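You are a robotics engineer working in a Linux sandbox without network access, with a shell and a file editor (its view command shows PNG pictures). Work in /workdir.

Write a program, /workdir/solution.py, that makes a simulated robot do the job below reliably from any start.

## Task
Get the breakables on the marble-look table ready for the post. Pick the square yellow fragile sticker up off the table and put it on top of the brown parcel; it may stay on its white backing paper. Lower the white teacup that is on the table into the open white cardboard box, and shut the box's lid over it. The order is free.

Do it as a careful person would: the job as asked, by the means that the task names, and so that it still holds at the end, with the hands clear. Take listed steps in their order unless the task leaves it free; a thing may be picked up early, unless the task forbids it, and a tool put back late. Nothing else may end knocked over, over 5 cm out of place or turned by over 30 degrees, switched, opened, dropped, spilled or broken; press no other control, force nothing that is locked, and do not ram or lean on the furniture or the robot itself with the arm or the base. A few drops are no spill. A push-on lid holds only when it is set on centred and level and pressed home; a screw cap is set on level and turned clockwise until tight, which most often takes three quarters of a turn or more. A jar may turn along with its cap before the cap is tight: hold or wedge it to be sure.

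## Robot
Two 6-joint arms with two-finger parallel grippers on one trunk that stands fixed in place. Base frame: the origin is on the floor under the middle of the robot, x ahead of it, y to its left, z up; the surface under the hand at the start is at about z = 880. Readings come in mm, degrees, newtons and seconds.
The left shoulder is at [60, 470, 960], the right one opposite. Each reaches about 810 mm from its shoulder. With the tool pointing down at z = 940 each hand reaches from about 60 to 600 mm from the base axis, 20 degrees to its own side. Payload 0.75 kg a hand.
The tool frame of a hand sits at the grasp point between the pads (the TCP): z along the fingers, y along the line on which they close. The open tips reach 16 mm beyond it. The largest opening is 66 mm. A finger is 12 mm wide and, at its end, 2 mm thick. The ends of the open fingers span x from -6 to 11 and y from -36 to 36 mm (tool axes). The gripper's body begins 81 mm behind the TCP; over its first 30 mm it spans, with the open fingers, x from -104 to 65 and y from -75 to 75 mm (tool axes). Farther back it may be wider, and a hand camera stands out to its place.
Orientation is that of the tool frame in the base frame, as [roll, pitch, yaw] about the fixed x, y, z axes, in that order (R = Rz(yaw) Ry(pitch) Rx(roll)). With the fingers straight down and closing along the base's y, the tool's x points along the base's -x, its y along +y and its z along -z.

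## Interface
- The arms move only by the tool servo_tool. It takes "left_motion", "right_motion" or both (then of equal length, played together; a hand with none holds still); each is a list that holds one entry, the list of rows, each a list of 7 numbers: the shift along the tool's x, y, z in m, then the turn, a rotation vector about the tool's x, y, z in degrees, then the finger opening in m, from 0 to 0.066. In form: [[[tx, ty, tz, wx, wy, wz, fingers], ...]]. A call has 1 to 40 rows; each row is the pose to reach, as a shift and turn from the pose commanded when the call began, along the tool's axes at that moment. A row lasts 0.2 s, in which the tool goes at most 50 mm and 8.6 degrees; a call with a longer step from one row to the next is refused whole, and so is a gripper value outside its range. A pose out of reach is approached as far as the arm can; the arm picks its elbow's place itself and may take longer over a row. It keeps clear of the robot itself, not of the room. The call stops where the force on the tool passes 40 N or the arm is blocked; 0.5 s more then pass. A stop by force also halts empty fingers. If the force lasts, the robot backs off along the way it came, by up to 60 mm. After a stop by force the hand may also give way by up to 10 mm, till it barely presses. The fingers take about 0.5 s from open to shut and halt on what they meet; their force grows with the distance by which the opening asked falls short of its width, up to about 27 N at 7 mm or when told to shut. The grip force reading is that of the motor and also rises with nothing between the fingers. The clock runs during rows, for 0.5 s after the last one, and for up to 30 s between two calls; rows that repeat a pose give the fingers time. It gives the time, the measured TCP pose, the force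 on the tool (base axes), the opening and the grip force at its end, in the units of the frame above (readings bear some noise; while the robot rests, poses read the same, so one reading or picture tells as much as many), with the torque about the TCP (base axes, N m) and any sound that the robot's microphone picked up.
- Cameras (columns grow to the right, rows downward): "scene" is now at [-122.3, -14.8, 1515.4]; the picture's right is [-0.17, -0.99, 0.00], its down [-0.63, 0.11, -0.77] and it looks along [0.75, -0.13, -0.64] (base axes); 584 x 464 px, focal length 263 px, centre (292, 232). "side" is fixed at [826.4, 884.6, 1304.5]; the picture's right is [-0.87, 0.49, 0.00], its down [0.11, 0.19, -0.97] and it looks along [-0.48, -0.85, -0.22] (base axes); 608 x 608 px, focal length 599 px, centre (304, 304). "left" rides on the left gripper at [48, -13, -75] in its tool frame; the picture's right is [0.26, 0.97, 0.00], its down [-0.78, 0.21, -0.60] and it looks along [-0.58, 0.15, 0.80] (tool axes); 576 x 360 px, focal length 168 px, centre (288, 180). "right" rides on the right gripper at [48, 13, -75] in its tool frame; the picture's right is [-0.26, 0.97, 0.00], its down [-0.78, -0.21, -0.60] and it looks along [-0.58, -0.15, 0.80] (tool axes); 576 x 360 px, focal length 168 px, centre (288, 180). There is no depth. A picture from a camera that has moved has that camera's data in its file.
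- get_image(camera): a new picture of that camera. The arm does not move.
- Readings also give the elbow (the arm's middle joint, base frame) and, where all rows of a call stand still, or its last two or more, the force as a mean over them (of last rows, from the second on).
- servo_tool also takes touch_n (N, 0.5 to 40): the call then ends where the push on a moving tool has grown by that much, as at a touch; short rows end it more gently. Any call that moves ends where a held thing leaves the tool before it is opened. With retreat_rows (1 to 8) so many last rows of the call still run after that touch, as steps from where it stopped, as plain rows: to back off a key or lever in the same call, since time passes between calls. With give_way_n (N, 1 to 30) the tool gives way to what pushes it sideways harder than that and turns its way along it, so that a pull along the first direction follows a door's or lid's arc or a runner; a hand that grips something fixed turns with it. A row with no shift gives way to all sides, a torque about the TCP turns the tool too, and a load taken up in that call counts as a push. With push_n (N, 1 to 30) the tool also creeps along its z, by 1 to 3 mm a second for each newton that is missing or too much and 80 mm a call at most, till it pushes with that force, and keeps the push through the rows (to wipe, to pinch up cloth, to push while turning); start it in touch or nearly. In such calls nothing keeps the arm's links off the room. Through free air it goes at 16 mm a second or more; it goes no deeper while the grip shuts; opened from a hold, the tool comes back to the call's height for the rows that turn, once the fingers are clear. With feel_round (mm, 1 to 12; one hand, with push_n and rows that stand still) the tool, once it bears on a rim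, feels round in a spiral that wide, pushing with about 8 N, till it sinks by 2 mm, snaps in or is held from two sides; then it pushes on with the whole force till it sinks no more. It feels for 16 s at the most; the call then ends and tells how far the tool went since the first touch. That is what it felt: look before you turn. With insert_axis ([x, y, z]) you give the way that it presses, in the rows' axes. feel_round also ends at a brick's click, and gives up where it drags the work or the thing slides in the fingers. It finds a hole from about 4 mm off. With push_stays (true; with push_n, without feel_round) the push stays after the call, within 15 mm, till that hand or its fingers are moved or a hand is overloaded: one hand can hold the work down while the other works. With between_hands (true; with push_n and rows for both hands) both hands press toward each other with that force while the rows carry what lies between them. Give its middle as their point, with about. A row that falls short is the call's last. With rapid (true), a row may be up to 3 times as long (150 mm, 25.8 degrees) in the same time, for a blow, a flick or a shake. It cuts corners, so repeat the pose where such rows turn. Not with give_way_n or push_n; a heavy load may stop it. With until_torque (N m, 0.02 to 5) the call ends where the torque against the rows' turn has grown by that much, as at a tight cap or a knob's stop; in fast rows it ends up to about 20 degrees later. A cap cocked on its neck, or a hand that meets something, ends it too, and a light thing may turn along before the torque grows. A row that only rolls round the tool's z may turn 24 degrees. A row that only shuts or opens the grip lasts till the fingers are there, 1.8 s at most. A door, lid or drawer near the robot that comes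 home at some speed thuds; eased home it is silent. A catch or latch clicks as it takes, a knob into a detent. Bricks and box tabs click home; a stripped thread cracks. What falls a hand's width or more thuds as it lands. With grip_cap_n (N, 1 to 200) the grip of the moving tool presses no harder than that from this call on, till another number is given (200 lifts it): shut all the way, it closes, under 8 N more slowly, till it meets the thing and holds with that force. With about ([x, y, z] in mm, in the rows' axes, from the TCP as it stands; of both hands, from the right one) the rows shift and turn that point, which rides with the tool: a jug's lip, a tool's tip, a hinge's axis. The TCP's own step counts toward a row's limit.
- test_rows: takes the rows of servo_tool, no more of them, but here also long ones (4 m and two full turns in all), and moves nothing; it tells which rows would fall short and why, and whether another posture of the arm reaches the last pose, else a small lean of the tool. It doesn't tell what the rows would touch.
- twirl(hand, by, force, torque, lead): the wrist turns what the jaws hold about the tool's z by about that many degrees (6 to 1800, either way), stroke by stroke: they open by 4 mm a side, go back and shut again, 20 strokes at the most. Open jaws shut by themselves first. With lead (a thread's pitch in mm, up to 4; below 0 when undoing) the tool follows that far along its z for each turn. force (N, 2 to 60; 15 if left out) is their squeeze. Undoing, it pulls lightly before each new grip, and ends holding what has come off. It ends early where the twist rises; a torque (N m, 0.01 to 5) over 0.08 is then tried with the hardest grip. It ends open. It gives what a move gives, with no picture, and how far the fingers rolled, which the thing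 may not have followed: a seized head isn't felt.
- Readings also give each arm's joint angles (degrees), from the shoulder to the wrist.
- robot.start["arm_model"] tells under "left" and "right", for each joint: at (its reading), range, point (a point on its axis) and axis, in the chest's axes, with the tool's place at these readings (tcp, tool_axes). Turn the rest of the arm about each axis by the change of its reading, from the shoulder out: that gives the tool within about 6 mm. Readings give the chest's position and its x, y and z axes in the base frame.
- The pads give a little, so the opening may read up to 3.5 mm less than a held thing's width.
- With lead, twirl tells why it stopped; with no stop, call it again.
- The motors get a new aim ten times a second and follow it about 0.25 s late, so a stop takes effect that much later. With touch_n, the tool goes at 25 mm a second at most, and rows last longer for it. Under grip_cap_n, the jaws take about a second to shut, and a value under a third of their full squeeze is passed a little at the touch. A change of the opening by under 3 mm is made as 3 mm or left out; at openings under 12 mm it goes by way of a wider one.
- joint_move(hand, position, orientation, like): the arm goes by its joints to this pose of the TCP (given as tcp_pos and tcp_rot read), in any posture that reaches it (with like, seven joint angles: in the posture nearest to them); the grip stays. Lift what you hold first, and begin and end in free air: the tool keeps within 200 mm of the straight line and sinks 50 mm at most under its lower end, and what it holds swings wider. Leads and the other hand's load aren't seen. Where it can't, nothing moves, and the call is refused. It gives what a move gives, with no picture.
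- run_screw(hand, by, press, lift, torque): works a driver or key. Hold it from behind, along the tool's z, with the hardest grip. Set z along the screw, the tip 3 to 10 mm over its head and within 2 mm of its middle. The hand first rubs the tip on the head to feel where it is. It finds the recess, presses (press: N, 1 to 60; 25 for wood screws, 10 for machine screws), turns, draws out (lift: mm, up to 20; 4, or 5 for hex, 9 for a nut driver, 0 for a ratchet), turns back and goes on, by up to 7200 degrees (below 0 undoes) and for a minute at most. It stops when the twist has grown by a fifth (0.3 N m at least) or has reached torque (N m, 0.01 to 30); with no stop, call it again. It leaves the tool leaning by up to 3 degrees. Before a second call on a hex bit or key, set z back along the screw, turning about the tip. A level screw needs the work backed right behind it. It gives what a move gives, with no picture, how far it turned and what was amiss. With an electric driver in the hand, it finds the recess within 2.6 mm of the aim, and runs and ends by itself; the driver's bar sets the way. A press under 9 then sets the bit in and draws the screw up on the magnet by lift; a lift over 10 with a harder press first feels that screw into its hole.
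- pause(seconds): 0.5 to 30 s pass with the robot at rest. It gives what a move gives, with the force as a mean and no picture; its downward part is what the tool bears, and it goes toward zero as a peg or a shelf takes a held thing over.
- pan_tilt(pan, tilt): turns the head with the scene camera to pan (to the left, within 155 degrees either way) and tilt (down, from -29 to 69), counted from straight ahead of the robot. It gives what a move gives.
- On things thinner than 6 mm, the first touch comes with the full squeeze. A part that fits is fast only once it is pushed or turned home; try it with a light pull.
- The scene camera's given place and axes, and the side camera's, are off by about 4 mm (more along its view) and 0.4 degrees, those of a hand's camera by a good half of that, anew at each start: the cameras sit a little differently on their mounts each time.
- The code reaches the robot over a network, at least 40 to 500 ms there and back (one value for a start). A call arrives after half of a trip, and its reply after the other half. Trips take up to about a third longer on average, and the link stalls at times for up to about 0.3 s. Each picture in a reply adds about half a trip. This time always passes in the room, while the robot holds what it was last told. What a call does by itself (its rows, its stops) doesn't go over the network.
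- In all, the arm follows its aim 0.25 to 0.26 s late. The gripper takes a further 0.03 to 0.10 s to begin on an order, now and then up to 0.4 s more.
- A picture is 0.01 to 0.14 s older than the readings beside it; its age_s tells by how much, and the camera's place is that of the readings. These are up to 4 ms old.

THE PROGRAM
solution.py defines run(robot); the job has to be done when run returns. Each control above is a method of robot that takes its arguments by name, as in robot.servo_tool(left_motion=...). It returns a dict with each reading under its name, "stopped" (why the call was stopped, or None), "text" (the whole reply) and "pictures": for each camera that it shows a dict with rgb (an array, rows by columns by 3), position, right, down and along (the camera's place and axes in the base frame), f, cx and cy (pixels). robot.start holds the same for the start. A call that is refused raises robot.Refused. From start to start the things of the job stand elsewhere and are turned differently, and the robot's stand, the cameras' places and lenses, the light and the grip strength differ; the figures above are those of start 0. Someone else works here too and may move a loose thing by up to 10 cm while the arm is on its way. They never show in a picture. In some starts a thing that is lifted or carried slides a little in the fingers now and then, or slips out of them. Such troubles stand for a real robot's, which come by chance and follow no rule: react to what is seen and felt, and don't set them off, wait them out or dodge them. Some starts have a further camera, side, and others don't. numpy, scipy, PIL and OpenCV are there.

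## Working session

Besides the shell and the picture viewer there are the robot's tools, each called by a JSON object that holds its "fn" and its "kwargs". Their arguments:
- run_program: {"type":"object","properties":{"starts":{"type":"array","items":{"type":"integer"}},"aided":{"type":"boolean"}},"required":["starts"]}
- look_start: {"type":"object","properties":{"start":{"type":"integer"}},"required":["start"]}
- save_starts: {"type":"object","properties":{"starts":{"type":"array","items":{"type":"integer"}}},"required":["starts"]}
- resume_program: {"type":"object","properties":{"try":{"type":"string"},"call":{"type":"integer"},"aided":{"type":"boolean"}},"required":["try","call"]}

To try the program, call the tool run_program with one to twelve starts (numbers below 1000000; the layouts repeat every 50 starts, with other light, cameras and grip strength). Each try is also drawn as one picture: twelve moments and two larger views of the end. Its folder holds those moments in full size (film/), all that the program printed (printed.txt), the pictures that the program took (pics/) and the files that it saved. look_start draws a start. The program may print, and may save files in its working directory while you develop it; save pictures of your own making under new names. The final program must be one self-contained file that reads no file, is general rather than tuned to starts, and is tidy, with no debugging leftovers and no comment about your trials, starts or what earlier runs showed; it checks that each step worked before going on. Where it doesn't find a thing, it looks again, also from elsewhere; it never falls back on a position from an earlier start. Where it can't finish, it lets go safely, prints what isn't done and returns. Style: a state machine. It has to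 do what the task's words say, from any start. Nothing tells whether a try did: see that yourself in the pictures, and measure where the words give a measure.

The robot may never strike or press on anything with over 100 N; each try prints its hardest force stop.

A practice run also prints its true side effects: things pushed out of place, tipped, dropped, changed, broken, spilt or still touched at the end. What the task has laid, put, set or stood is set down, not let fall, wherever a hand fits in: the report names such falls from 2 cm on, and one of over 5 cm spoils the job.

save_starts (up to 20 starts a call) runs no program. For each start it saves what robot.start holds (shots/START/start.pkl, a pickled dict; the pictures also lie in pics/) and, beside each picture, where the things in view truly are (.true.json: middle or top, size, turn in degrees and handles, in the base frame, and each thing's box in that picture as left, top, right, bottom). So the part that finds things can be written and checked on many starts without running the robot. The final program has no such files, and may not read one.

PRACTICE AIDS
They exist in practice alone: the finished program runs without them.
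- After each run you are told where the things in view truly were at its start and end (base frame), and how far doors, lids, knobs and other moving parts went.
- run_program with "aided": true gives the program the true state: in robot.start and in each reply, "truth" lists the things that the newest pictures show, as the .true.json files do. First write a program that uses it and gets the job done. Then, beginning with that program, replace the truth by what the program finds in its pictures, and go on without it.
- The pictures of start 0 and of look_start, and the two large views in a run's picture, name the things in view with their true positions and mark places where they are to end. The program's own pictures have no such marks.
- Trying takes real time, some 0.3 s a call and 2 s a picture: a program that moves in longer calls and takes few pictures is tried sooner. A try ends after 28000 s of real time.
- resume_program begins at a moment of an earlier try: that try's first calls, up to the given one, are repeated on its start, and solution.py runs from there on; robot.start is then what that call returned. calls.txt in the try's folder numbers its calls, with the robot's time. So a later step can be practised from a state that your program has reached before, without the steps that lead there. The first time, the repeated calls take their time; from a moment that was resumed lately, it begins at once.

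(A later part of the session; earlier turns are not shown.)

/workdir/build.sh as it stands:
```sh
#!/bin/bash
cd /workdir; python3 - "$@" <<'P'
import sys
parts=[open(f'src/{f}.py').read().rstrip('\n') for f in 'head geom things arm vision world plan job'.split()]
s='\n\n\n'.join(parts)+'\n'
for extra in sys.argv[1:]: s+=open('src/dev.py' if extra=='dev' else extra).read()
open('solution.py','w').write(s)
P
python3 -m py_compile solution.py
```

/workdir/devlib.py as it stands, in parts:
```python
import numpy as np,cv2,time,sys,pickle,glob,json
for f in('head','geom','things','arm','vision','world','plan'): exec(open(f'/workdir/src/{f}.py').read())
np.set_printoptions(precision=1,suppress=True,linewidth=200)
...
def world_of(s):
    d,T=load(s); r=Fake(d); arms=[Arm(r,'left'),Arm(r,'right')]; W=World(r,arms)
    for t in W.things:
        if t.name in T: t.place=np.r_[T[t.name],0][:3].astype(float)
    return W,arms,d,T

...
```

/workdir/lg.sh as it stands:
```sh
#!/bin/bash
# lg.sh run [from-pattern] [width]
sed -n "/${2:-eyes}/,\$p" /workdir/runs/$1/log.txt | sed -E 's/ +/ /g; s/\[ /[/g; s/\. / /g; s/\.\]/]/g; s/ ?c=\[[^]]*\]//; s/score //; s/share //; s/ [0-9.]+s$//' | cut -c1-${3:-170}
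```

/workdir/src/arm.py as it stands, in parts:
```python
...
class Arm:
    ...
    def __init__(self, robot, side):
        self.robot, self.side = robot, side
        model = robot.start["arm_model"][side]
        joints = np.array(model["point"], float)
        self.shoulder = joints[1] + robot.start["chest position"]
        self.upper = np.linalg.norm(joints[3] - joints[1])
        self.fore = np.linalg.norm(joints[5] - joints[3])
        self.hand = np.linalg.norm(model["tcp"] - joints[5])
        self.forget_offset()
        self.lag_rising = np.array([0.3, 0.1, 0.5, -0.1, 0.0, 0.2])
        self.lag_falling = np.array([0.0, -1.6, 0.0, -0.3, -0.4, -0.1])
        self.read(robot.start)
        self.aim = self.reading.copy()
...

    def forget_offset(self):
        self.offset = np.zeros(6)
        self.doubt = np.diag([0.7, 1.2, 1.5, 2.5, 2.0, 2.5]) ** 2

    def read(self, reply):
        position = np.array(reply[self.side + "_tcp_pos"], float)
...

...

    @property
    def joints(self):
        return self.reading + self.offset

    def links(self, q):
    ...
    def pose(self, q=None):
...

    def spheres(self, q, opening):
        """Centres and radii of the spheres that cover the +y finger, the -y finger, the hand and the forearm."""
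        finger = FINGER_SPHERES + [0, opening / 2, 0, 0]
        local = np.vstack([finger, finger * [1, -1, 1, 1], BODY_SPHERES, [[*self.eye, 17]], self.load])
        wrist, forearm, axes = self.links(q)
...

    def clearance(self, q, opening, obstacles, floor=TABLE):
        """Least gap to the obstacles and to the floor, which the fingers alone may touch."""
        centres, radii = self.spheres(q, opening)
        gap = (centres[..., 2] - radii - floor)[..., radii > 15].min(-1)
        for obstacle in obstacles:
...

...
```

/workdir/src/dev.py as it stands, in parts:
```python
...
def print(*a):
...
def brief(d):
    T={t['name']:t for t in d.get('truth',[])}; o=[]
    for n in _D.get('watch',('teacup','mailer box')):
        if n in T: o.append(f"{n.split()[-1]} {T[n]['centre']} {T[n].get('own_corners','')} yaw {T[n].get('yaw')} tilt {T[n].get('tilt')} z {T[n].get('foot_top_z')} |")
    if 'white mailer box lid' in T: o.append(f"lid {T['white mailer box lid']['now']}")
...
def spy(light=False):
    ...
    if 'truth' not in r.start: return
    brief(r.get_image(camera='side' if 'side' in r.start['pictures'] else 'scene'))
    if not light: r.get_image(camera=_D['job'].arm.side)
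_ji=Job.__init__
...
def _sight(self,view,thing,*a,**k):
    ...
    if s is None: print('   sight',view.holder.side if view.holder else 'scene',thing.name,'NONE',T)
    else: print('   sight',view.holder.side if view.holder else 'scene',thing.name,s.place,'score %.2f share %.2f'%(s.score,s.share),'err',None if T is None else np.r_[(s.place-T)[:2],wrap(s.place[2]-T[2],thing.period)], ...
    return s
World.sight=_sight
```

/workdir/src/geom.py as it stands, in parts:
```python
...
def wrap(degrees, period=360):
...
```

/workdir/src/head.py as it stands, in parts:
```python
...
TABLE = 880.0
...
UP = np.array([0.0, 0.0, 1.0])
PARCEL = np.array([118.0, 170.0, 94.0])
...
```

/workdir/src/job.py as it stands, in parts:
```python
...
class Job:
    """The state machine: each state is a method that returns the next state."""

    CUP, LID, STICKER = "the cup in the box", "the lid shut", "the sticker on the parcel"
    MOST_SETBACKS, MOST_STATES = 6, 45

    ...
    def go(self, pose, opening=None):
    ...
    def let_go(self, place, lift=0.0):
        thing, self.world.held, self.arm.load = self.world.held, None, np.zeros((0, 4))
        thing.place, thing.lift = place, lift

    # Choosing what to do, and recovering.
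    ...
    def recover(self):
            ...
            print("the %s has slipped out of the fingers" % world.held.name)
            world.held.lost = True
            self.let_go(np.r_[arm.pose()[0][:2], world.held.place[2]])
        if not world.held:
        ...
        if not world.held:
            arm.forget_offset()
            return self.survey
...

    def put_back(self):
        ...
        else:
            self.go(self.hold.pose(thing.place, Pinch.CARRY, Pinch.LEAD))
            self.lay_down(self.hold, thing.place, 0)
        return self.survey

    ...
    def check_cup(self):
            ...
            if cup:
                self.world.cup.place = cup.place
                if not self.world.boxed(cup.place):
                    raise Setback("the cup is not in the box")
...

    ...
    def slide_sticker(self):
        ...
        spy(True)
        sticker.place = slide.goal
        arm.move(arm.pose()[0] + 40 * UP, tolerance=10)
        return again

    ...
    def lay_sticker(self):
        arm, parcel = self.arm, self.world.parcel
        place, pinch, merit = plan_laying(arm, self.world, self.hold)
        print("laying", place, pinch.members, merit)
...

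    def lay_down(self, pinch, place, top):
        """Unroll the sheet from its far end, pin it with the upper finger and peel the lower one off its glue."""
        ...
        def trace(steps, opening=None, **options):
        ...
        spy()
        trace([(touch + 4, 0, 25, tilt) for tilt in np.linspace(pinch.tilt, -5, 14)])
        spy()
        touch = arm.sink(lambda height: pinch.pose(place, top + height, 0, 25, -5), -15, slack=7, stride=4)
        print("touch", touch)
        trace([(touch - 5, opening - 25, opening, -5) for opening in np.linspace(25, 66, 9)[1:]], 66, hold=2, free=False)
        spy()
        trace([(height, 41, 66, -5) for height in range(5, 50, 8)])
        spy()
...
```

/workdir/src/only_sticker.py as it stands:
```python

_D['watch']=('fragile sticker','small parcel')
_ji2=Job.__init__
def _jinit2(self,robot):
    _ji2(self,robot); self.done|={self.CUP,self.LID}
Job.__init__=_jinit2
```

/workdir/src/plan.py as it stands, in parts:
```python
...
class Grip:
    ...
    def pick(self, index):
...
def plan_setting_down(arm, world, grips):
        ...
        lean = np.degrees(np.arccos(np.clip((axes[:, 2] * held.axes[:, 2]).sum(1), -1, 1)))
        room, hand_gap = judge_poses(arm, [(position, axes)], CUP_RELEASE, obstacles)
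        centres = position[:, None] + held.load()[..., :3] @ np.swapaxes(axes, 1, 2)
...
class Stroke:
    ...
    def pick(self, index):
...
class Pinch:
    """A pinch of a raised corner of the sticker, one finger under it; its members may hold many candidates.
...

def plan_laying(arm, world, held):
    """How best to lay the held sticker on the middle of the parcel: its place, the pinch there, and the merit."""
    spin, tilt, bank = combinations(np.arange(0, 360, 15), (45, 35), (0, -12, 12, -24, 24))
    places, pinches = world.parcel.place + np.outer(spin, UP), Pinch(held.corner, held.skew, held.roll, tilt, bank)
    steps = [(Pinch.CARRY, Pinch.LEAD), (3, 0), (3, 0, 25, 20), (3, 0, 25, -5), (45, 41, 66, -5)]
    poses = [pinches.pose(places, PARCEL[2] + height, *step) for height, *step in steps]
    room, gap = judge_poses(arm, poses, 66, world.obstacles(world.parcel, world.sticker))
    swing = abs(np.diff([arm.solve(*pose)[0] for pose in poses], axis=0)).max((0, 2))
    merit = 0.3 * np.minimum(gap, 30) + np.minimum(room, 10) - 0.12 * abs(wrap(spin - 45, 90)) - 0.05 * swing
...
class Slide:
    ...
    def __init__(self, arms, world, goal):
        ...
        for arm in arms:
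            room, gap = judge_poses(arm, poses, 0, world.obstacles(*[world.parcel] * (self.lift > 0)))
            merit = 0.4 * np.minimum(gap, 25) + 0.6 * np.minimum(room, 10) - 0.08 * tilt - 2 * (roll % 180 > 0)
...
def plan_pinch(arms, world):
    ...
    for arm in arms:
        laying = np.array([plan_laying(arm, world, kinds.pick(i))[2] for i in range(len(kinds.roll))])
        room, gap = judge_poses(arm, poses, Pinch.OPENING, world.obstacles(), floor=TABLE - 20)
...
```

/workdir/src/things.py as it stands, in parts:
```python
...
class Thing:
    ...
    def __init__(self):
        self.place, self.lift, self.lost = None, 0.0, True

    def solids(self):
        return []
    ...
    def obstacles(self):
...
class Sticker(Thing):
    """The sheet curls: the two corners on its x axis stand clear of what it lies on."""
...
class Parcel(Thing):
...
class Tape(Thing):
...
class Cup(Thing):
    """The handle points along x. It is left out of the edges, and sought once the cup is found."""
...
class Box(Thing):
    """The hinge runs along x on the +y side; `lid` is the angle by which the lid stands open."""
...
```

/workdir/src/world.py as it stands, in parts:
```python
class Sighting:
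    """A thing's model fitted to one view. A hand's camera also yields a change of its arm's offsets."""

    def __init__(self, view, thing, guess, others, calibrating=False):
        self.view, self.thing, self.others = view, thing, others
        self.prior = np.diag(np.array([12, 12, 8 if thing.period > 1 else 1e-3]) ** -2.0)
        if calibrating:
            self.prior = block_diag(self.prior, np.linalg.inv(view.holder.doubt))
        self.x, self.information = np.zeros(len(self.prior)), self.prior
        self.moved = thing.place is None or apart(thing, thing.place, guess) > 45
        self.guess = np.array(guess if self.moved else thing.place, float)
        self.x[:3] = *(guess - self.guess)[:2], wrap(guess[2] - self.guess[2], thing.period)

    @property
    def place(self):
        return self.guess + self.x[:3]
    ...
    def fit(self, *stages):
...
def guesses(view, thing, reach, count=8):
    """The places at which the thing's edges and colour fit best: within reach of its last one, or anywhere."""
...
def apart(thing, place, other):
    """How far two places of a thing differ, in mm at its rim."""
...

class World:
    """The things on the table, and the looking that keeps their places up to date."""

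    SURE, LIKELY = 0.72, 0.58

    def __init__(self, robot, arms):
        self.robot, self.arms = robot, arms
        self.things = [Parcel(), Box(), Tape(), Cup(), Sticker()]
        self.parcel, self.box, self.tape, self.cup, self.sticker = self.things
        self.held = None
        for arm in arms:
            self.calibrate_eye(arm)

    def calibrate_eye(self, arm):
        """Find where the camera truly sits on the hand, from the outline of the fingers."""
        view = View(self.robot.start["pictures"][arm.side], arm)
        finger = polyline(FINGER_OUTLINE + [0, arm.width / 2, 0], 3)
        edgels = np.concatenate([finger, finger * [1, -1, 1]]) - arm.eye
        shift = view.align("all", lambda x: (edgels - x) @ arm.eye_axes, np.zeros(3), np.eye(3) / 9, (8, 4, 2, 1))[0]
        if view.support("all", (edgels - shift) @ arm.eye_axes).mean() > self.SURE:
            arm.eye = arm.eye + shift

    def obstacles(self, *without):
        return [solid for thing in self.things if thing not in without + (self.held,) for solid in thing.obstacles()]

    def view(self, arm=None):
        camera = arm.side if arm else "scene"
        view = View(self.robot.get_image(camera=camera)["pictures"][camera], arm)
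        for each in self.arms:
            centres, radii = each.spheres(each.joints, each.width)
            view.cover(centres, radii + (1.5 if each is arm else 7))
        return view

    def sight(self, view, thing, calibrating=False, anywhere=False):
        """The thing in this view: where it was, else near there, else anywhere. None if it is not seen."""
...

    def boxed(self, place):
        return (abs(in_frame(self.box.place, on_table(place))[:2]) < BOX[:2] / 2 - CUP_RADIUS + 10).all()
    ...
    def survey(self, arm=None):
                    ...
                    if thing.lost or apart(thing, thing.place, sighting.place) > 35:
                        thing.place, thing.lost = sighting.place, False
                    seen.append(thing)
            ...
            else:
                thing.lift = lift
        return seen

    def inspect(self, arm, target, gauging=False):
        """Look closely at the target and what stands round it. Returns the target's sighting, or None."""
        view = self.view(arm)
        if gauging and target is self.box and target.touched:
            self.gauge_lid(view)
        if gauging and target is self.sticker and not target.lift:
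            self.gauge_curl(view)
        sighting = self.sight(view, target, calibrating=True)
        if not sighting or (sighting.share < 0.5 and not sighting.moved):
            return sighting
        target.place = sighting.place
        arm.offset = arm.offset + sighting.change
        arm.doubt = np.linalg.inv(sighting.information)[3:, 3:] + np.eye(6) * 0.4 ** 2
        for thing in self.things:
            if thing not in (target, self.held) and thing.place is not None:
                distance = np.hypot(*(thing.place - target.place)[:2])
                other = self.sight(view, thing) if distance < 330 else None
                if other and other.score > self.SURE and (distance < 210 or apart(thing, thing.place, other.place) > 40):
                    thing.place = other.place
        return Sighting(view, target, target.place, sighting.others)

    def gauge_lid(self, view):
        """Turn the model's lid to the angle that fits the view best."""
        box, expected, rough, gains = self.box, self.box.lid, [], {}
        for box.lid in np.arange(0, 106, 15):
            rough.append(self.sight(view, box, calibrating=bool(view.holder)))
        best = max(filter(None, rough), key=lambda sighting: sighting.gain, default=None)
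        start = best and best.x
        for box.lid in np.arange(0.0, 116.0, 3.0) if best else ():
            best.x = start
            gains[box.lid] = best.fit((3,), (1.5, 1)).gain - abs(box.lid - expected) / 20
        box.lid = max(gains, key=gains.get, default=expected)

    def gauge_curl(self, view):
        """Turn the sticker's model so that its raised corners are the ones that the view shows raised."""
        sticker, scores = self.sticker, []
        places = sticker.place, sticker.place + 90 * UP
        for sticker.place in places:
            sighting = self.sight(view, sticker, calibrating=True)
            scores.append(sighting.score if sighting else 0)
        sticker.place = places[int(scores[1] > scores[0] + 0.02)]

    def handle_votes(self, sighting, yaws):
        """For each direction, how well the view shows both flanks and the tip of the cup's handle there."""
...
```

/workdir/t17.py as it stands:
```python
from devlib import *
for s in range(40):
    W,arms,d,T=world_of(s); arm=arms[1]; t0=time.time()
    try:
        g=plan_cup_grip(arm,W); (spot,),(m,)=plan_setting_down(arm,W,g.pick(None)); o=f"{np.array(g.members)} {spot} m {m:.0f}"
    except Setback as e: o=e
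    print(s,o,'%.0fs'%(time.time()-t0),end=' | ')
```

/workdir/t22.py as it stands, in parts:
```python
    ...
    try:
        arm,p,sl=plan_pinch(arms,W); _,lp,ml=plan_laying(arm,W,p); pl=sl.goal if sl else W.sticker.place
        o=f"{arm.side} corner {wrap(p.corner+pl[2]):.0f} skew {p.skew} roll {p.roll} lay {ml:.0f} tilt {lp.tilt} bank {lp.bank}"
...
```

```bash
cd /workdir && cat > sub.py <<'E'
def sub(f,*pairs):
    s=open(f'/workdir/src/{f}.py').read()
    for a,b in zip(pairs[::2],pairs[1::2]):
        assert s.count(a)>=1,(f,a); s=s.replace(a,b)
    open(f'/workdir/src/{f}.py','w').write(s)
def between(f,a,b,new):
    s=open(f'/workdir/src/{f}.py').read(); i=s.index(a); j=s.index(b,i) if b else len(s)
    open(f'/workdir/src/{f}.py','w').write(s[:i]+new+s[j:])
E
python3 - <<'E'
from sub import *
between('world','class Sighting:','    @property\n    def place','''class Sighting:
    """A thing's model fitted to one view. A hand's camera also yields a change of its arm's offsets.

    The fit starts at `start`, and `doubt` is its prior's covariance about `guess` and the present offsets.
    """

    def __init__(self, view, thing, others, doubt, guess, start=None):
        self.view, self.thing, self.others, self.guess = view, thing, others, np.array(guess, float)
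        self.moved = guess is not thing.place
        self.prior = self.information = np.linalg.inv(doubt)
        self.x = np.zeros(len(doubt))
        if start is not None:
            self.x[:3] = *(start - guess)[:2], wrap(start[2] - guess[2], thing.period)

''')
between('world','class World:','    def calibrate_eye','''class World:
    """The things on the table, and the looking that keeps their places up to date.

    The places and the arms' joint offsets share one covariance, `doubt`, as in a Kalman filter.
    """

    SURE, LIKELY = 0.72, 0.58
    OFFSET_SPREAD = np.array([0.7, 1.2, 1.5, 2.5, 2.0, 2.5])

    def __init__(self, robot, arms):
        self.robot, self.arms = robot, arms
        self.things = [Parcel(), Box(), Tape(), Cup(), Sticker()]
        self.parcel, self.box, self.tape, self.cup, self.sticker = self.things
        self.held = None
        self.slots = dict(zip(self.things + arms, np.split(np.arange(27), [3, 6, 9, 12, 15, 21])))
        self.doubt = np.eye(27)
        for arm in arms:
            self.forget_offset(arm)
            self.calibrate_eye(arm)

    def set_doubt(self, item, spread):
        slots = self.slots[item]
        self.doubt[slots] = self.doubt[:, slots] = 0
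        self.doubt[slots, slots] = spread ** 2

    def forget_offset(self, arm):
        arm.offset = np.zeros(6)
        self.set_doubt(arm, self.OFFSET_SPREAD)

    def put(self, thing, place, spread=10):
        thing.place, thing.lost = np.array(place, float), False
        self.set_doubt(thing, spread * thing.looseness)

''')
between('world','    def sight(self','    def boxed','''    def sighting(self, view, thing, elsewhere=None, start=None):
        """An unfitted sighting of the thing at its known place, or elsewhere."""
        slots = np.r_[self.slots[thing], self.slots.get(view.holder, np.arange(0))]
        doubt = self.doubt[np.ix_(slots, slots)]
        if elsewhere is not None or not view.holder:
            doubt = block_diag(np.diag(20 * thing.looseness) ** 2, doubt[3:, 3:])
        return Sighting(view, thing, self.obstacles(thing), doubt, thing.place if elsewhere is None else elsewhere, start)

    def sight(self, view, thing, keen=False, anywhere=False):
        """The thing in this view: where it was, else near there, else anywhere. None if it is not seen."""
        sightings, searches = [], [(None, self.SURE)]
        if thing.place is not None:
            sightings.append(self.sighting(view, thing).fit((6, 3), (1.5, 1)))
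            if sightings[0].share < 0.3 and not (keen or thing.lost):
                return None
            searches = [(30, 0.88)] * keen + [(130, self.SURE)] + searches * anywhere
        for reach, enough in searches:
            for guess in guesses(view, thing, reach) if not sightings or sightings[0].score < enough else ():
                near = view.holder and thing.place is not None and apart(thing, thing.place, guess) < 45
                trials = [self.sighting(view, thing, guess)] + ([self.sighting(view, thing, start=guess)] if near else [])
                sightings += [trial.fit((4, 2) if view.holder else (2,), (1,)) for trial in trials]
            sightings.sort(key=lambda sighting: 0.06 * sighting.moved - sighting.score)
        return sightings[0] if sightings and sightings[0].score > self.LIKELY else None

    def absorb(self, sighting):
        """Take in what a hand's camera saw; that also corrects all that was measured with the same arm."""
        if sighting.moved:
            self.put(sighting.thing, sighting.guess, 20)
        gain = self.doubt[:, np.r_[self.slots[sighting.thing], self.slots[sighting.view.holder]]] @ sighting.prior
        self.doubt -= gain @ (np.linalg.inv(sighting.prior) - np.linalg.inv(sighting.information)) @ gain.T
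        change = gain @ sighting.x
        for thing in self.things:
            if thing.place is not None:
                thing.place = thing.place + change[self.slots[thing]]
        for arm in self.arms:
            arm.offset = arm.offset + change[self.slots[arm]]

''')
sub('world','thing.place, thing.lost = sighting.place, False','self.put(thing, sighting.place)')
between('world','    def inspect(self','    def handle_votes','''    def inspect(self, arm, target, gauging=False):
        """Look closely at the target and what stands round it. Returns the target's sighting, or None."""
        view = self.view(arm)
        for item, drift in [(arm, 0.4)] + [(thing, 1.5 * thing.looseness) for thing in self.things]:
            self.doubt[self.slots[item], self.slots[item]] += drift ** 2
        if gauging and target is self.box and target.touched:
            self.gauge_lid(view)
        if gauging and target is self.sticker and not target.lift:
            self.gauge_curl(view)
        sighting = self.sight(view, target, keen=True)
        if not sighting or (sighting.share < 0.5 and not sighting.moved):
            return sighting
        self.absorb(sighting)
        for thing in self.things:
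            if thing not in (target, self.held) and not thing.lost and np.hypot(*(thing.place - target.place)[:2]) < 330:
                other = self.sight(view, thing)
                if other and other.score > 0.78 and other.share > 0.5:
                    self.absorb(other)
        return self.sighting(view, target)

    def gauge_lid(self, view):
        """Turn the model's lid to the angle that fits the view best."""
        box, expected, rough, gains = self.box, self.box.lid, [], {}
        for box.lid in np.arange(0, 106, 15):
            rough.append(self.sight(view, box))
        best = max(filter(None, rough), key=lambda sighting: sighting.gain, default=None)
        start = best and best.x
        for box.lid in np.arange(0.0, 116.0, 3.0) if best else ():
            best.x = start
            gains[box.lid] = best.fit((3,), (1.5, 1)).gain - abs(box.lid - expected) / 20
        box.lid = max(gains, key=gains.get, default=expected)

    def gauge_curl(self, view):
        """Turn the sticker's model so that its raised corners are the ones that the view shows raised."""
        sticker, scores = self.sticker, []
        places = sticker.place, sticker.place + 90 * UP
        for sticker.place in places:
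            sighting = self.sight(view, sticker, keen=True)
            scores.append(sighting.score if sighting else 0)
        sticker.place = places[int(scores[1] > scores[0] + 0.02)]

''')
sub('things','''        self.place, self.lift, self.lost = None, 0.0, True
''','''        self.place, self.lift, self.lost = None, 0.0, True
        self.looseness = np.array([1, 1, 0.5 if self.period > 1 else 1e-3])
''')
sub('arm','''        self.forget_offset()
''','''        self.offset = np.zeros(6)
''','''    def forget_offset(self):
        self.offset = np.zeros(6)
        self.doubt = np.diag([0.7, 1.2, 1.5, 2.5, 2.0, 2.5]) ** 2

''','','''    def spheres(self, q, opening):
        """Centres and radii of the spheres that cover the +y finger, the -y finger, the hand and the forearm."""''','''    def spheres(self, q, opening, loaded=True):
        """Centres and radii of the spheres that cover the +y finger, the -y finger, the hand and the forearm."""''',
'[[*self.eye, 17]], self.load])','[[*self.eye, 17]]] + [self.load] * loaded)',
'def clearance(self, q, opening, obstacles, floor=TABLE):','def clearance(self, q, opening, obstacles, floor=TABLE, loaded=True):','centres, radii = self.spheres(q, opening)\n        gap =','centres, radii = self.spheres(q, opening, loaded)\n        gap =')
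sub('plan','CUP_RELEASE, obstacles)','CUP_RELEASE, obstacles, loaded=False)',
'''def plan_laying(arm, world, held):
    """How best to lay the held sticker on the middle of the parcel: its place, the pinch there, and the merit."""''','''def plan_laying(arm, world, held, middle, top):
    """How best to lay the held sticker at that place and height: its turned place, the pinch there, and the merit."""''',
'world.parcel.place + np.outer(spin, UP)','middle + np.outer(spin, UP)','pinches.pose(places, PARCEL[2] + height, *step)','pinches.pose(places, top + height, *step)',
'world.obstacles(world.parcel, world.sticker))\n    swing','world.obstacles(*[world.parcel] * (top > 0)), loaded=False)\n    swing',
'        laying = np.array([plan_laying(arm, world, kinds.pick(i))[2] for i in range(len(kinds.roll))])','''        laying = np.array([plan_laying(arm, world, kinds.pick(i), world.parcel.place, PARCEL[2])[2]
                           for i in range(len(kinds.roll))])''')
sub('job','        thing.place, thing.lift = place, lift\n','        thing.lift = lift\n        self.world.put(thing, place)\n',
'''            world.held.lost = True
            self.let_go(np.r_[arm.pose()[0][:2], world.held.place[2]])''','''            thing = world.held
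            self.let_go(np.r_[arm.pose()[0][:2], thing.place[2]])
            thing.lost = True''','arm.forget_offset()','world.forget_offset(arm)',
'''            self.go(self.hold.pose(thing.place, Pinch.CARRY, Pinch.LEAD))
            self.lay_down(self.hold, thing.place, 0)''','''            place, pinch, _ = plan_laying(self.arm, self.world, self.hold, thing.place, 0)
            self.go(pinch.pose(place, Pinch.CARRY, Pinch.LEAD))
            self.lay_down(pinch, place, 0)''','plan_laying(arm, self.world, self.hold)','plan_laying(arm, self.world, self.hold, parcel.place, PARCEL[2])',
'        sticker.place = slide.goal\n','        self.world.put(sticker, slide.goal, 15)\n',
'''                self.world.cup.place = cup.place
''','''                self.world.absorb(cup)
''')
sub('dev',"print('   sight',view.holder.side if view.holder else 'scene',thing.name,s.place,","print('   sight',view.holder.side if view.holder else 'scene',thing.name+'*'*s.moved,s.place,",
"""        if n in T: o.append(f"{n.split()[-1]} {T[n]['centre']} {T[n].get('own_corners','')} yaw {T[n].get('yaw')} tilt {T[n].get('tilt')} z {T[n].get('foot_top_z')} |")""",
"""        if n in T: o.append(' '.join(f"{k[0]}={T[n][k]}".replace('.0','').replace(', ',',') for k in('centre','own_corners','yaw','tilt') if k in T[n])+' |')""",
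"World.sight=_sight","""World.sight=_sight
_gl=World.gauge_lid
def _glid(self,view):
    World.sight=_si
    try: _gl(self,view)
    finally: World.sight=_sight
World.gauge_lid=_glid""")
s=open('devlib.py').read().replace("t.place=np.r_[T[t.name],0][:3].astype(float)","W.put(t,np.r_[T[t.name],0][:3])"); open('devlib.py','w').write(s)
s=open('t22.py').read().replace("plan_laying(arm,W,p)","plan_laying(arm,W,p,W.parcel.place,94)"); open('t22.py','w').write(s)
E
sed -i 's/MOST_SETBACKS, MOST_STATES = 6, 45/MOST_SETBACKS, MOST_STATES = 6, 45/' src/job.py; echo "Job.MOST_SETBACKS=2; Job.MOST_STATES=18" >> src/only_sticker.py
./build.sh dev src/only_sticker.py; ./lg.sh 019_start27 "state: find_parcel" 200 | head -42
```

```text
state: find_parcel
 [l t: 16.8] n=23 p=[295.3 81.8 1170.2] q=[-59 26 39 1 101 -60] F=[-9.8 18.2 -14.9] w=65.9 
 sight left parcel [338.1 25.7 89.6] 0.86 1.00 err [6.1 -1.3 -2.4] chg [-0.1 -0.3 -0.3 -0.4 -0.8 -0.1]
 sight left sticker [512.9 12 134.5] 0.85 0.64 err [12.9 -8 -2.8] chg 0
state: find_sticker
 [l t: 21.7] n=14 p=[503.3 87 1001.3] q=[-35 42 50 -21 65 -15] F=[4.3 -2.3 7 ] w=65.9 
 sight left sticker [508.4 14.4 135.6] 0.95 1.00 err [8.4 -5.6 -1.7] chg [0.2 0.4 0 -0.8 -1.2 -0.8]
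 sight left sticker [506.7 17 228.9] 0.69 1.00 err [6.7 -3 -88.5] chg [0 -0 -0.2 -0.1 0 0 ]
 sight left sticker [508.4 14.4 135.6] 0.95 1.00 err [8.4 -5.6 -1.7] chg [0.2 0.4 0 -0.8 -1.2 -0.8]
 sight left parcel NONE [332 27 -88]
 sight left box [507.6 -275.4 333.8] 0.71 0.38 err [3.9 -2.4 0.6] chg 0
pinch left (array(0), array(-30), array(-90), array(45), array(0)) ('left', array([50., 50., 0]), array([-0.4, 0.4, -0.8]))
state: slide_sticker
 [l t: 26.5] n=4 p=[512.4 24.5 945.6] q=[-36 58 35 -31 67 -29] F=[-25.2 17.8 -4.8] w=0.0 
 sight left sticker [508 13.9 136 ] 0.94 0.59 err [8 -6.1 -1.3] chg [0 -0.1 0 -0.1 0 -0.2]
 sight left parcel NONE [332 27 -88]
 sight left box [493.9 -252.7 -5.3] 0.72 0.39 err [-9.8 20.4 21.5] chg 0
 [l t: 29.4] n=5 p=[511.6 23.1 910.7] q=[-36 58 41 -32 61 -26] F=[5.9 -2.6 6.1] w=0.0 
 [l t: 31.1] n=3 p=[510.5 23.2 904.9] q=[-36 58 42 -33 60 -26] F=[4.6 -2.2 6.4] w=0.0 
 [l t: 32.6] n=3 p=[510.1 23 899.4] q=[-36 59 43 -33 59 -25] F=[4.6 -3.9 6.6] w=0.0 
 [l t: 34.2] n=3 p=[510.5 22.2 895.3] q=[-36 59 43 -34 58 -24] F=[10.6 -6.7 8.8] w=0.0 
 [l t: 35.8] n=3 p=[511.2 21 895.4] q=[-36 59 43 -34 58 -24] F=[5.6 -3.3 12.3] w=0.0 
touch 2.497704081928987
 TRUTH sticker [502.0, 17.0, 883.0] [[550.0, 69.0, 885.0], [451.0, 64.0, 893.0], [454.0, -34.0, 885.0], [553.0, -30.0, 892.0]] yaw None tilt None z None | parcel [332.0, 27.0, 927.0] yaw -88.0 tilt 0 
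 [l t: 40.1] n=13 p=[558.7 68.5 895.8] q=[-30 63 35 -34 65 -20] F=[-26.3 12.6 2.4] w=0.0 
 TRUTH sticker [549.0, 65.0, 883.0] [[597.0, 117.0, 885.0], [498.0, 112.0, 893.0], [500.0, 14.0, 885.0], [599.0, 18.0, 892.0]] yaw None tilt None z None | parcel [332.0, 27.0, 927.0] yaw -88.0 tilt 0 
 [l t: 42.7] n=5 p=[560.9 71 922.8] q=[-29 64 29 -33 71 -25] F=[-3.6 1.6 -8.6] w=0.0 
 [l t: 44.1] n=2 p=[559.3 68.7 922.4] q=[-30 64 29 -33 71 -24] F=[17.9 -9 -2.1] w=0.0 
 [l t: 45.5] n=2 p=[558.9 67.9 921 ] q=[-30 64 29 -33 71 -24] F=[33.4 -17.9 0.7] w=0.0 
 [l t: 46.8] n=2 p=[556.8 68.4 921 ] q=[-30 64 29 -33 71 -25] F=[12 -7.3 -4.4] w=0.0 
state: find_sticker
 [l t: 50.4] n=12 p=[533.7 94.4 958.7] q=[-38 44 55 -1 52 2] F=[21.8 -16.3 2.1] w=65.9 
 sight left sticker [556.9 62 136 ] 0.96 1.00 err [6.9 -7 -1.4] chg [0.1 0.2 0.2 -0.4 -0.5 -0.4]
 sight left sticker [560.2 61.6 228.6] 0.62 1.00 err [10.2 -7.4 -88.8] chg [-0 -0.3 -0.1 0.3 0.1 0.1]
 sight left sticker [556.9 62 136 ] 0.96 1.00 err [6.9 -7 -1.4] chg [0.1 0.2 0.2 -0.4 -0.5 -0.4]
 sight left parcel NONE [332 27 -88]
pinch left (array(0), array(-15), array(-90), array(45), array(0)) None
state: take_sticker
 [l t: 57.3] n=16 p=[502.7 131.3 961.1] q=[-31 30 84 -41 30 -32] F=[16.6 -10.3 -1.1] w=33.9 
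 sight left sticker [558.4 64.5 137.3] 0.96 0.91 err [8.4 -4.5 -0.1] chg [-0.1 0.1 -0.2 -0.1 0.2 -0.4]
 sight left parcel NONE [332 27 -88]
 [l t: 60.1] n=5 p=[502.9 133.5 933.7] q=[-31 32 87 -46 27 -27] F=[-2 1.6 3.9] w=33.9 
```

{"fn": "run_program", "kwargs": {"starts": [39,27], "aided": true}}

```text
start 39: the program crashed; ended at 4 s after 2 calls; force stops 0; side effects: none; picture: runs/020_start39/film.png
truly, at the start (base frame, mm): fragile sticker middle [550.0, 70.0, 883.0], its own corners [[598.0, 121.0, 884.0], [500.0, 116.0, 895.0], [502.0, 19.0, 884.0], [601.0, 23.0, 893.0]], 100% lying open; small parcel middle [337.0, 55.0, 927.0], turned 61.0 degrees; teacup middle [323.0, -370.0, 911.0], turned -71.0 degrees; white mailer box top [559.0, -305.0, 882.0], turned 100.0 degrees; white mailer box lid middle [477.0, -319.0, 1033.0], turned to 105.0 degrees (shut 0.0, open 115.0); mailer box middle [559.0, -305.0, 917.0], turned 100.0 degrees
truly, at the end (base frame, mm): fragile sticker middle [550.0, 70.0, 883.0], its own corners [[598.0, 121.0, 884.0], [500.0, 116.0, 895.0], [502.0, 19.0, 884.0], [601.0, 23.0, 893.0]], 100% lying open; small parcel middle [337.0, 55.0, 927.0], turned 61.0 degrees; teacup middle [323.0, -370.0, 911.0], turned -71.0 degrees; white mailer box top [559.0, -305.0, 882.0], turned 100.0 degrees; white mailer box lid middle [477.0, -319.0, 1033.0], turned to 105.0 degrees (shut 0.0, open 115.0); mailer box middle [559.0, -305.0, 917.0], turned 100.0 degrees
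truly, parts that move: white mailer box lid turns from 0 (shut) to 115 (open) degrees: 105 at the start, 105 to 105 on the way, 105 at the end
Traceback (most recent call last):
  File "solution.py", line 1639, in run
    Job(robot).run()
    ~~~~~~~~~~~~~~^^
  File "solution.py", line 1281, in run
    state = state()
  File "solution.py", line 1525, in find_parcel
    arm, _, slide = plan_pinch(self.arms[::-1], world)
                    ~~~~~~~~~~^^^^^^^^^^^^^^^^^^^^^^^^
  File "solution.py", line 1239, in plan_pinch
    laying = np.array([plan_laying(arm, world, kinds.pick(i), world.parcel.place, PARCEL[2])[2]
                       ~~~~~~~~~~~^^^^^^^^^^^^^^^^^^^^^^^^^^^^^^^^^^^^^^^^^^^^^^^^^^^^^^^^^^
  File "solution.py", line 1191, in plan_laying
    room, gap = judge_poses(arm, poses, 66, world.obstacles(*[world.parcel] * (top > 0)), loaded=False)
                                                             ~~~~~~~~~~~~~~~^~~~~~~~~~~
TypeError: can't multiply sequence by non-int of type 'numpy.bool'

start 27: the program crashed; ended at 4 s after 2 calls; force stops 0; side effects: none; picture: runs/020_start27/film.png
truly, at the start (base frame, mm): fragile sticker middle [500.0, 20.0, 883.0], its own corners [[548.0, 71.0, 884.0], [450.0, 66.0, 895.0], [452.0, -31.0, 884.0], [551.0, -27.0, 893.0]], 100% lying open; small parcel middle [332.0, 27.0, 927.0], turned -88.0 degrees; teacup middle [308.0, -412.0, 911.0], turned 137.0 degrees; white mailer box top [504.0, -273.0, 882.0], turned -27.0 degrees; white mailer box lid middle [541.0, -199.0, 1033.0], turned to 105.0 degrees (shut 0.0, open 115.0); mailer box middle [504.0, -273.0, 917.0], turned -27.0 degrees
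truly, at the end (base frame, mm): fragile sticker middle [500.0, 20.0, 883.0], its own corners [[548.0, 71.0, 884.0], [450.0, 66.0, 895.0], [452.0, -31.0, 884.0], [551.0, -27.0, 893.0]], 100% lying open; small parcel middle [332.0, 27.0, 927.0], turned -88.0 degrees; teacup middle [308.0, -412.0, 911.0], turned 137.0 degrees; white mailer box top [504.0, -273.0, 882.0], turned -27.0 degrees; white mailer box lid middle [541.0, -199.0, 1033.0], turned to 105.0 degrees (shut 0.0, open 115.0); mailer box middle [504.0, -273.0, 917.0], turned -27.0 degrees
truly, parts that move: white mailer box lid turns from 0 (shut) to 115 (open) degrees: 105 at the start, 105 to 105 on the way, 105 at the end
Traceback (most recent call last):
  File "solution.py", line 1639, in run
    Job(robot).run()
    ~~~~~~~~~~~~~~^^
  File "solution.py", line 1281, in run
    state = state()
  File "solution.py", line 1525, in find_parcel
    arm, _, slide = plan_pinch(self.arms[::-1], world)
                    ~~~~~~~~~~^^^^^^^^^^^^^^^^^^^^^^^^
  File "solution.py", line 1239, in plan_pinch
    laying = np.array([plan_laying(arm, world, kinds.pick(i), world.parcel.place, PARCEL[2])[2]
                       ~~~~~~~~~~~^^^^^^^^^^^^^^^^^^^^^^^^^^^^^^^^^^^^^^^^^^^^^^^^^^^^^^^^^^
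  File "solution.py", line 1191, in plan_laying
    room, gap = judge_poses(arm, poses, 66, world.obstacles(*[world.parcel] * (top > 0)), loaded=False)
                                                             ~~~~~~~~~~~~~~~^~~~~~~~~~~
TypeError: can't multiply sequence by non-int of type 'numpy.bool'
```

```bash
cd /workdir && python3 - <<'E'
from sub import *
sub('plan','world.obstacles(*[world.parcel] * (top > 0))','world.obstacles(world.parcel if top else None)','world.obstacles(*[world.parcel] * (self.lift > 0))','world.obstacles(world.parcel if self.lift else None)')
E
./build.sh dev src/only_sticker.py; sed -i 's/for s in range(40)/for s in map(int,sys.argv[1:]) if sys.argv[1:] else range(40)/' t22.py t17.py; OMP_NUM_THREADS=1 python3 t22.py 39 27
```

```text
39 left corner 137 skew -15 roll -90 lay 26 tilt 45 bank 0 2s
27 left corner 137 skew -30 roll -90 lay 26 tilt 45 bank 0 SLIDE [25. 75.  0.] left tilt 36 m 11 4s
```

{"fn": "run_program", "kwargs": {"starts": [39,27], "aided": true}}

```text
start 39: the program ran to its end; ended at 89 s after 55 calls; force stops 0; side effects: none; picture: runs/021_start39/film.png
truly, at the start (base frame, mm): fragile sticker middle [550.0, 70.0, 883.0], its own corners [[598.0, 121.0, 884.0], [500.0, 116.0, 895.0], [502.0, 19.0, 884.0], [601.0, 23.0, 893.0]], 100% lying open; small parcel middle [337.0, 55.0, 927.0], turned 61.0 degrees; teacup middle [323.0, -370.0, 911.0], turned -71.0 degrees; white mailer box top [559.0, -305.0, 882.0], turned 100.0 degrees; white mailer box lid middle [477.0, -319.0, 1033.0], turned to 105.0 degrees (shut 0.0, open 115.0); mailer box middle [559.0, -305.0, 917.0], turned 100.0 degrees
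truly, at the end (base frame, mm): fragile sticker middle [341.0, 43.0, 977.0], its own corners [[409.0, 60.0, 980.0], [323.0, 107.0, 991.0], [273.0, 25.0, 979.0], [359.0, -24.0, 986.0]], 100% lying open; small parcel middle [337.0, 54.0, 927.0], turned 61.0 degrees; teacup middle [323.0, -370.0, 911.0], turned -71.0 degrees; white mailer box top [559.0, -305.0, 882.0], turned 100.0 degrees; white mailer box lid middle [477.0, -319.0, 1033.0], turned to 105.0 degrees (shut 0.0, open 115.0); mailer box middle [559.0, -305.0, 917.0], turned 100.0 degrees
truly, parts that move: white mailer box lid turns from 0 (shut) to 115 (open) degrees: 105 at the start, 105 to 105 on the way, 105 at the end
all done

start 27: the program ran to its end; ended at 151 s after 78 calls; force stops 0; side effects: none; picture: runs/021_start27/film.png
truly, at the start (base frame, mm): fragile sticker middle [500.0, 20.0, 883.0], its own corners [[548.0, 71.0, 884.0], [450.0, 66.0, 895.0], [452.0, -31.0, 884.0], [551.0, -27.0, 893.0]], 100% lying open; small parcel middle [332.0, 27.0, 927.0], turned -88.0 degrees; teacup middle [308.0, -412.0, 911.0], turned 137.0 degrees; white mailer box top [504.0, -273.0, 882.0], turned -27.0 degrees; white mailer box lid middle [541.0, -199.0, 1033.0], turned to 105.0 degrees (shut 0.0, open 115.0); mailer box middle [504.0, -273.0, 917.0], turned -27.0 degrees
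truly, at the end (base frame, mm): fragile sticker middle [323.0, 18.0, 977.0], its own corners [[385.0, -14.0, 980.0], [350.0, 76.0, 993.0], [260.0, 50.0, 979.0], [292.0, -43.0, 987.0]], 100% lying open; small parcel middle [332.0, 26.0, 927.0], turned -88.0 degrees; teacup middle [308.0, -412.0, 911.0], turned 137.0 degrees; white mailer box top [504.0, -273.0, 882.0], turned -27.0 degrees; white mailer box lid middle [541.0, -199.0, 1033.0], turned to 105.0 degrees (shut 0.0, open 115.0); mailer box middle [504.0, -273.0, 917.0], turned -27.0 degrees
truly, parts that move: white mailer box lid turns from 0 (shut) to 115 (open) degrees: 105 at the start, 105 to 105 on the way, 105 at the end
all done
```

```bash
cd /workdir && ./lg.sh 021_start27 "state: lay_sticker" 190 | head -60; python3 view.py 021_start27 side o.png 6 320 332 27 1010 150 2>&1 | tail -1
```

```text
state: lay_sticker
laying [336.3 22.8 421.5] (array(0), array(-15), array(-90), array(45), array(0)) 24.80703503902155
 [l t: 110.0] n=26 p=[345.6 48.4 1123.6] q=[-40 43 31 -46 104 -9] F=[-3.4 3.6 0.9] w=1.6 
 sight left parcel [336.7 21.7 92.6] 0.92 0.59 err [4.7 -5.3 0.6] chg [0 -0.4 0.2 0.5 0.5 -0.6]
 sight scene parcel [334 26.5 92.3] 0.87 0.68 err [2 -0.5 0.3] chg 0
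 sight scene box [505.2 -272.5 333.6] 0.83 1.00 err [1.5 0.5 0.4] chg 0
 sight scene tape NONE None
 sight scene cup [318.9 -419.1 -0 ] 0.81 1.00 err [1.4 1.8 -0 ] chg 0
 TRUTH o=[[368,-28,1097],[337,62,1125],[250,48,1085],[276,-47,1070]] | c=[332,27,927] y=-88 t=0 | lid 105.0
 [l t: 116.6] n=17 p=[371.3 77.5 994.5] q=[-35 42 58 -44 88 12] F=[3.5 -3.1 6.3] w=1.6 
 TRUTH o=[[394,-3,978],[363,88,997],[274,70,983],[300,-25,994]] | c=[332,27,927] y=-88 t=0 | lid 105.0
 [l t: 119.5] n=3 p=[370.8 76.1 990.3] q=[-35 42 59 -45 87 12] F=[5.4 -1 7.7] w=1.6 
 [l t: 121.1] n=3 p=[371.4 75 988 ] q=[-35 42 60 -45 86 13] F=[7.7 -2.2 12.5] w=1.6 
 [l t: 122.7] n=3 p=[371.4 73.8 987 ] q=[-35 42 60 -46 86 13] F=[14.2 -4.7 20.7] w=1.6 
touch 1.6569062412522726
 [l t: 124.5] n=4 p=[364.7 68.2 999.4] q=[-37 42 58 -45 88 10] F=[-1 0.3 -9.1] w=25.0 
 TRUTH o=[[389,-9,982],[363,85,994],[271,67,979],[293,-29,984]] | c=[332,26,927] y=-88 t=0 | lid 105.0
 [l t: 129.9] n=14 p=[352.3 56.7 992.9] q=[-57 44 44 5 93 -14] F=[-14.1 21.4 -6.8] w=25.0 
 TRUTH o=[[387,-13,980],[349,76,990],[261,48,985],[295,-44,996]] | c=[332,26,927] y=-88 t=0 | lid 105.0
 [l t: 132.8] n=3 p=[352.4 56 992.5] q=[-57 43 45 5 92 -14] F=[13.6 -22.3 8.9] w=25.0 
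 [l t: 134.3] n=3 p=[352.6 56.2 992.6] q=[-57 43 45 5 92 -14] F=[0.2 -2.4 15.9] w=25.0 
touch 3.718636828699232
 [l t: 137.3] n=10 p=[364.7 69.7 994.3] q=[-55 41 48 5 91 -11] F=[10.6 -18.6 9.8] w=65.9 
 TRUTH o=[[384,-16,982],[348,76,987],[259,48,986],[292,-44,1000]] | c=[332,26,927] y=-88 t=0 | lid 105.0
 [l t: 140.8] n=6 p=[366.6 72.6 1031.3] q=[-54 43 38 5 100 -10] F=[-15.9 22.4 -10.5] w=65.9 
 TRUTH o=[[385,-14,980],[350,76,993],[260,50,979],[292,-43,987]] | c=[332,26,927] y=-88 t=0 | lid 105.0
state: check_sticker
 [l t: 144.3] n=5 p=[341.8 60.5 1110.3] q=[-52 33 40 -9 94 -25] F=[16.6 -21.2 13.3] w=65.9 
 sight left sticker [330.4 15.3 423.8] 0.91 1.00 err [7.4 -2.7 -0.2] chg [0.4 -0.1 0 -0.1 0.1 0 ]
 sight left parcel [338.3 24.2 92.5] 0.88 0.77 err [6.3 -1.8 0.5] chg [0 0 -0.1 -0 0.3 0.1]
state: choose
 [l t: 151.0] n=25 p=[274.2 467.7 1204.6] q=[-0 -10 72 -1 117 -0] F=[11 -1.2 10.4] w=65.9 
all done
14
```

View /workdir/o.png

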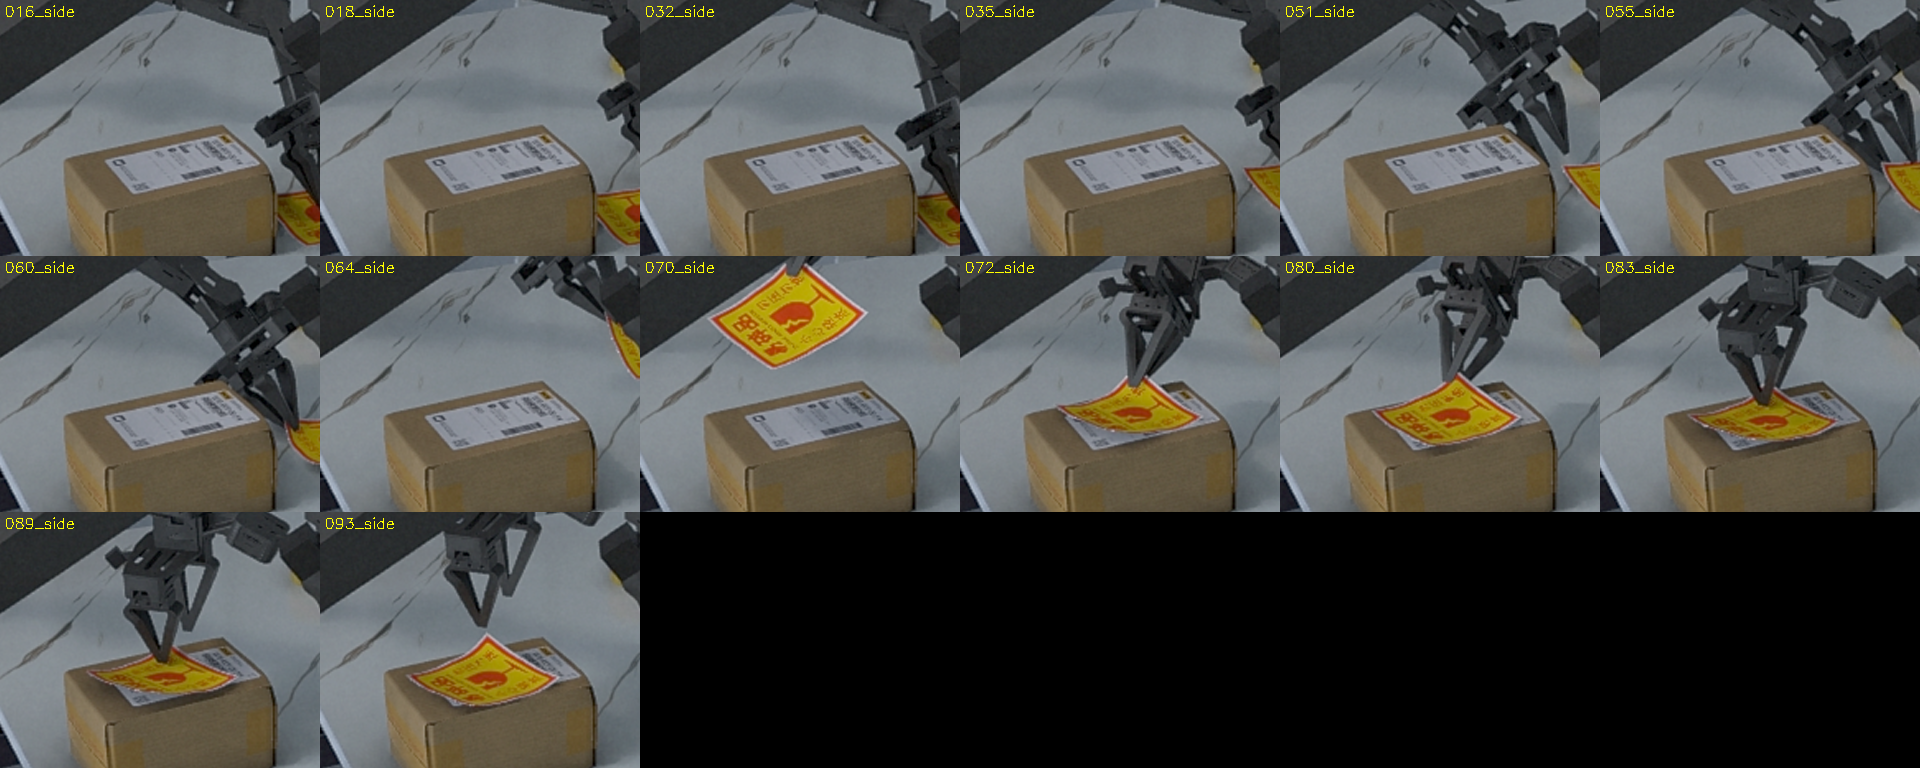

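```bash
cd /workdir && grep -E "^pinch|^touch|^state" runs/021_start27/log.txt | tr '\n' ';' | cut -c1-900; python3 - <<'E'
from sub import *
sub('job','''        trace([(touch + 4, 0, 25, tilt) for tilt in np.linspace(pinch.tilt, -5, 14)])''','''        trace([(touch + 4, *step) for step in np.linspace((0, 25, pinch.tilt), (12, 25, -5), 14)])''',
'pinch.pose(place, top + height, 0, 25, -5)','pinch.pose(place, top + height, 12, 25, -5)','(touch - 5, opening - 25, opening, -5)','(touch - 5, opening - 13, opening, -5)','(height, 41, 66, -5)','(height, 53, 66, -5)')
sub('plan','(3, 0, 25, 20), (3, 0, 25, -5), (45, 41, 66, -5)','(3, 6, 25, 20), (3, 12, 25, -5), (45, 53, 66, -5)')
sub('dev',"for n in _D.get('watch',('teacup','mailer box')):","for n in ('fragile sticker','small parcel') if _D['job'].chore==Job.STICKER else ('teacup','mailer box'):",
"""    brief(r.get_image(camera='side' if 'side' in r.start['pictures'] else 'scene'))
    if not light: r.get_image(camera=_D['job'].arm.side)""","""    if light or _D.get('spy'): brief(r.get_image(camera='side' if 'side' in r.start['pictures'] else 'scene'))""")
E
cat > brief.sh <<'E'
#!/bin/bash
# brief.sh RUN : states, setbacks and key numbers per start
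for f in /workdir/runs/$1_*/log.txt; do echo "== $(basename $(dirname $f))"; grep -E "^(state|setback|set down|pressed|lid gauged|touch|stroke|pinch|the )|stopped in" $f | sed -E 's/state: //; s/array//g; s/(\.[0-9])[0-9]+/\1/g; s/ +/ /g; s/.*stopped in row [0-9]+/STOP/; s/\. / /g; s/[()]//g' | cut -c1-${2:-70} | tr '\n' ';'; echo; done
E
chmod +x brief.sh; ./build.sh dev
```

```text
state: survey;state: choose;state: find_parcel;state: find_sticker;pinch left (array(0), array(-30), array(-90), array(45), array(0)) ('left', array([50., 50.,  0.]), array([-0.4,  0.4, -0.8]));state: slide_sticker;touch 8.35108330909486;state: find_sticker;pinch left (array(0), array(-30), array(-90), array(45), array(0)) ('left', array([50., 50.,  0.]), array([-0.4,  0.4, -0.8]));state: slide_sticker;touch 2.7200304949726615;state: find_sticker;pinch left (array(0), array(-15), array(-90), array(45), array(0)) None;state: take_sticker;touch 2.0298786890067504;state: lay_sticker;touch 1.6569062412522726;touch 3.718636828699232;state: check_sticker;state: choose;
```

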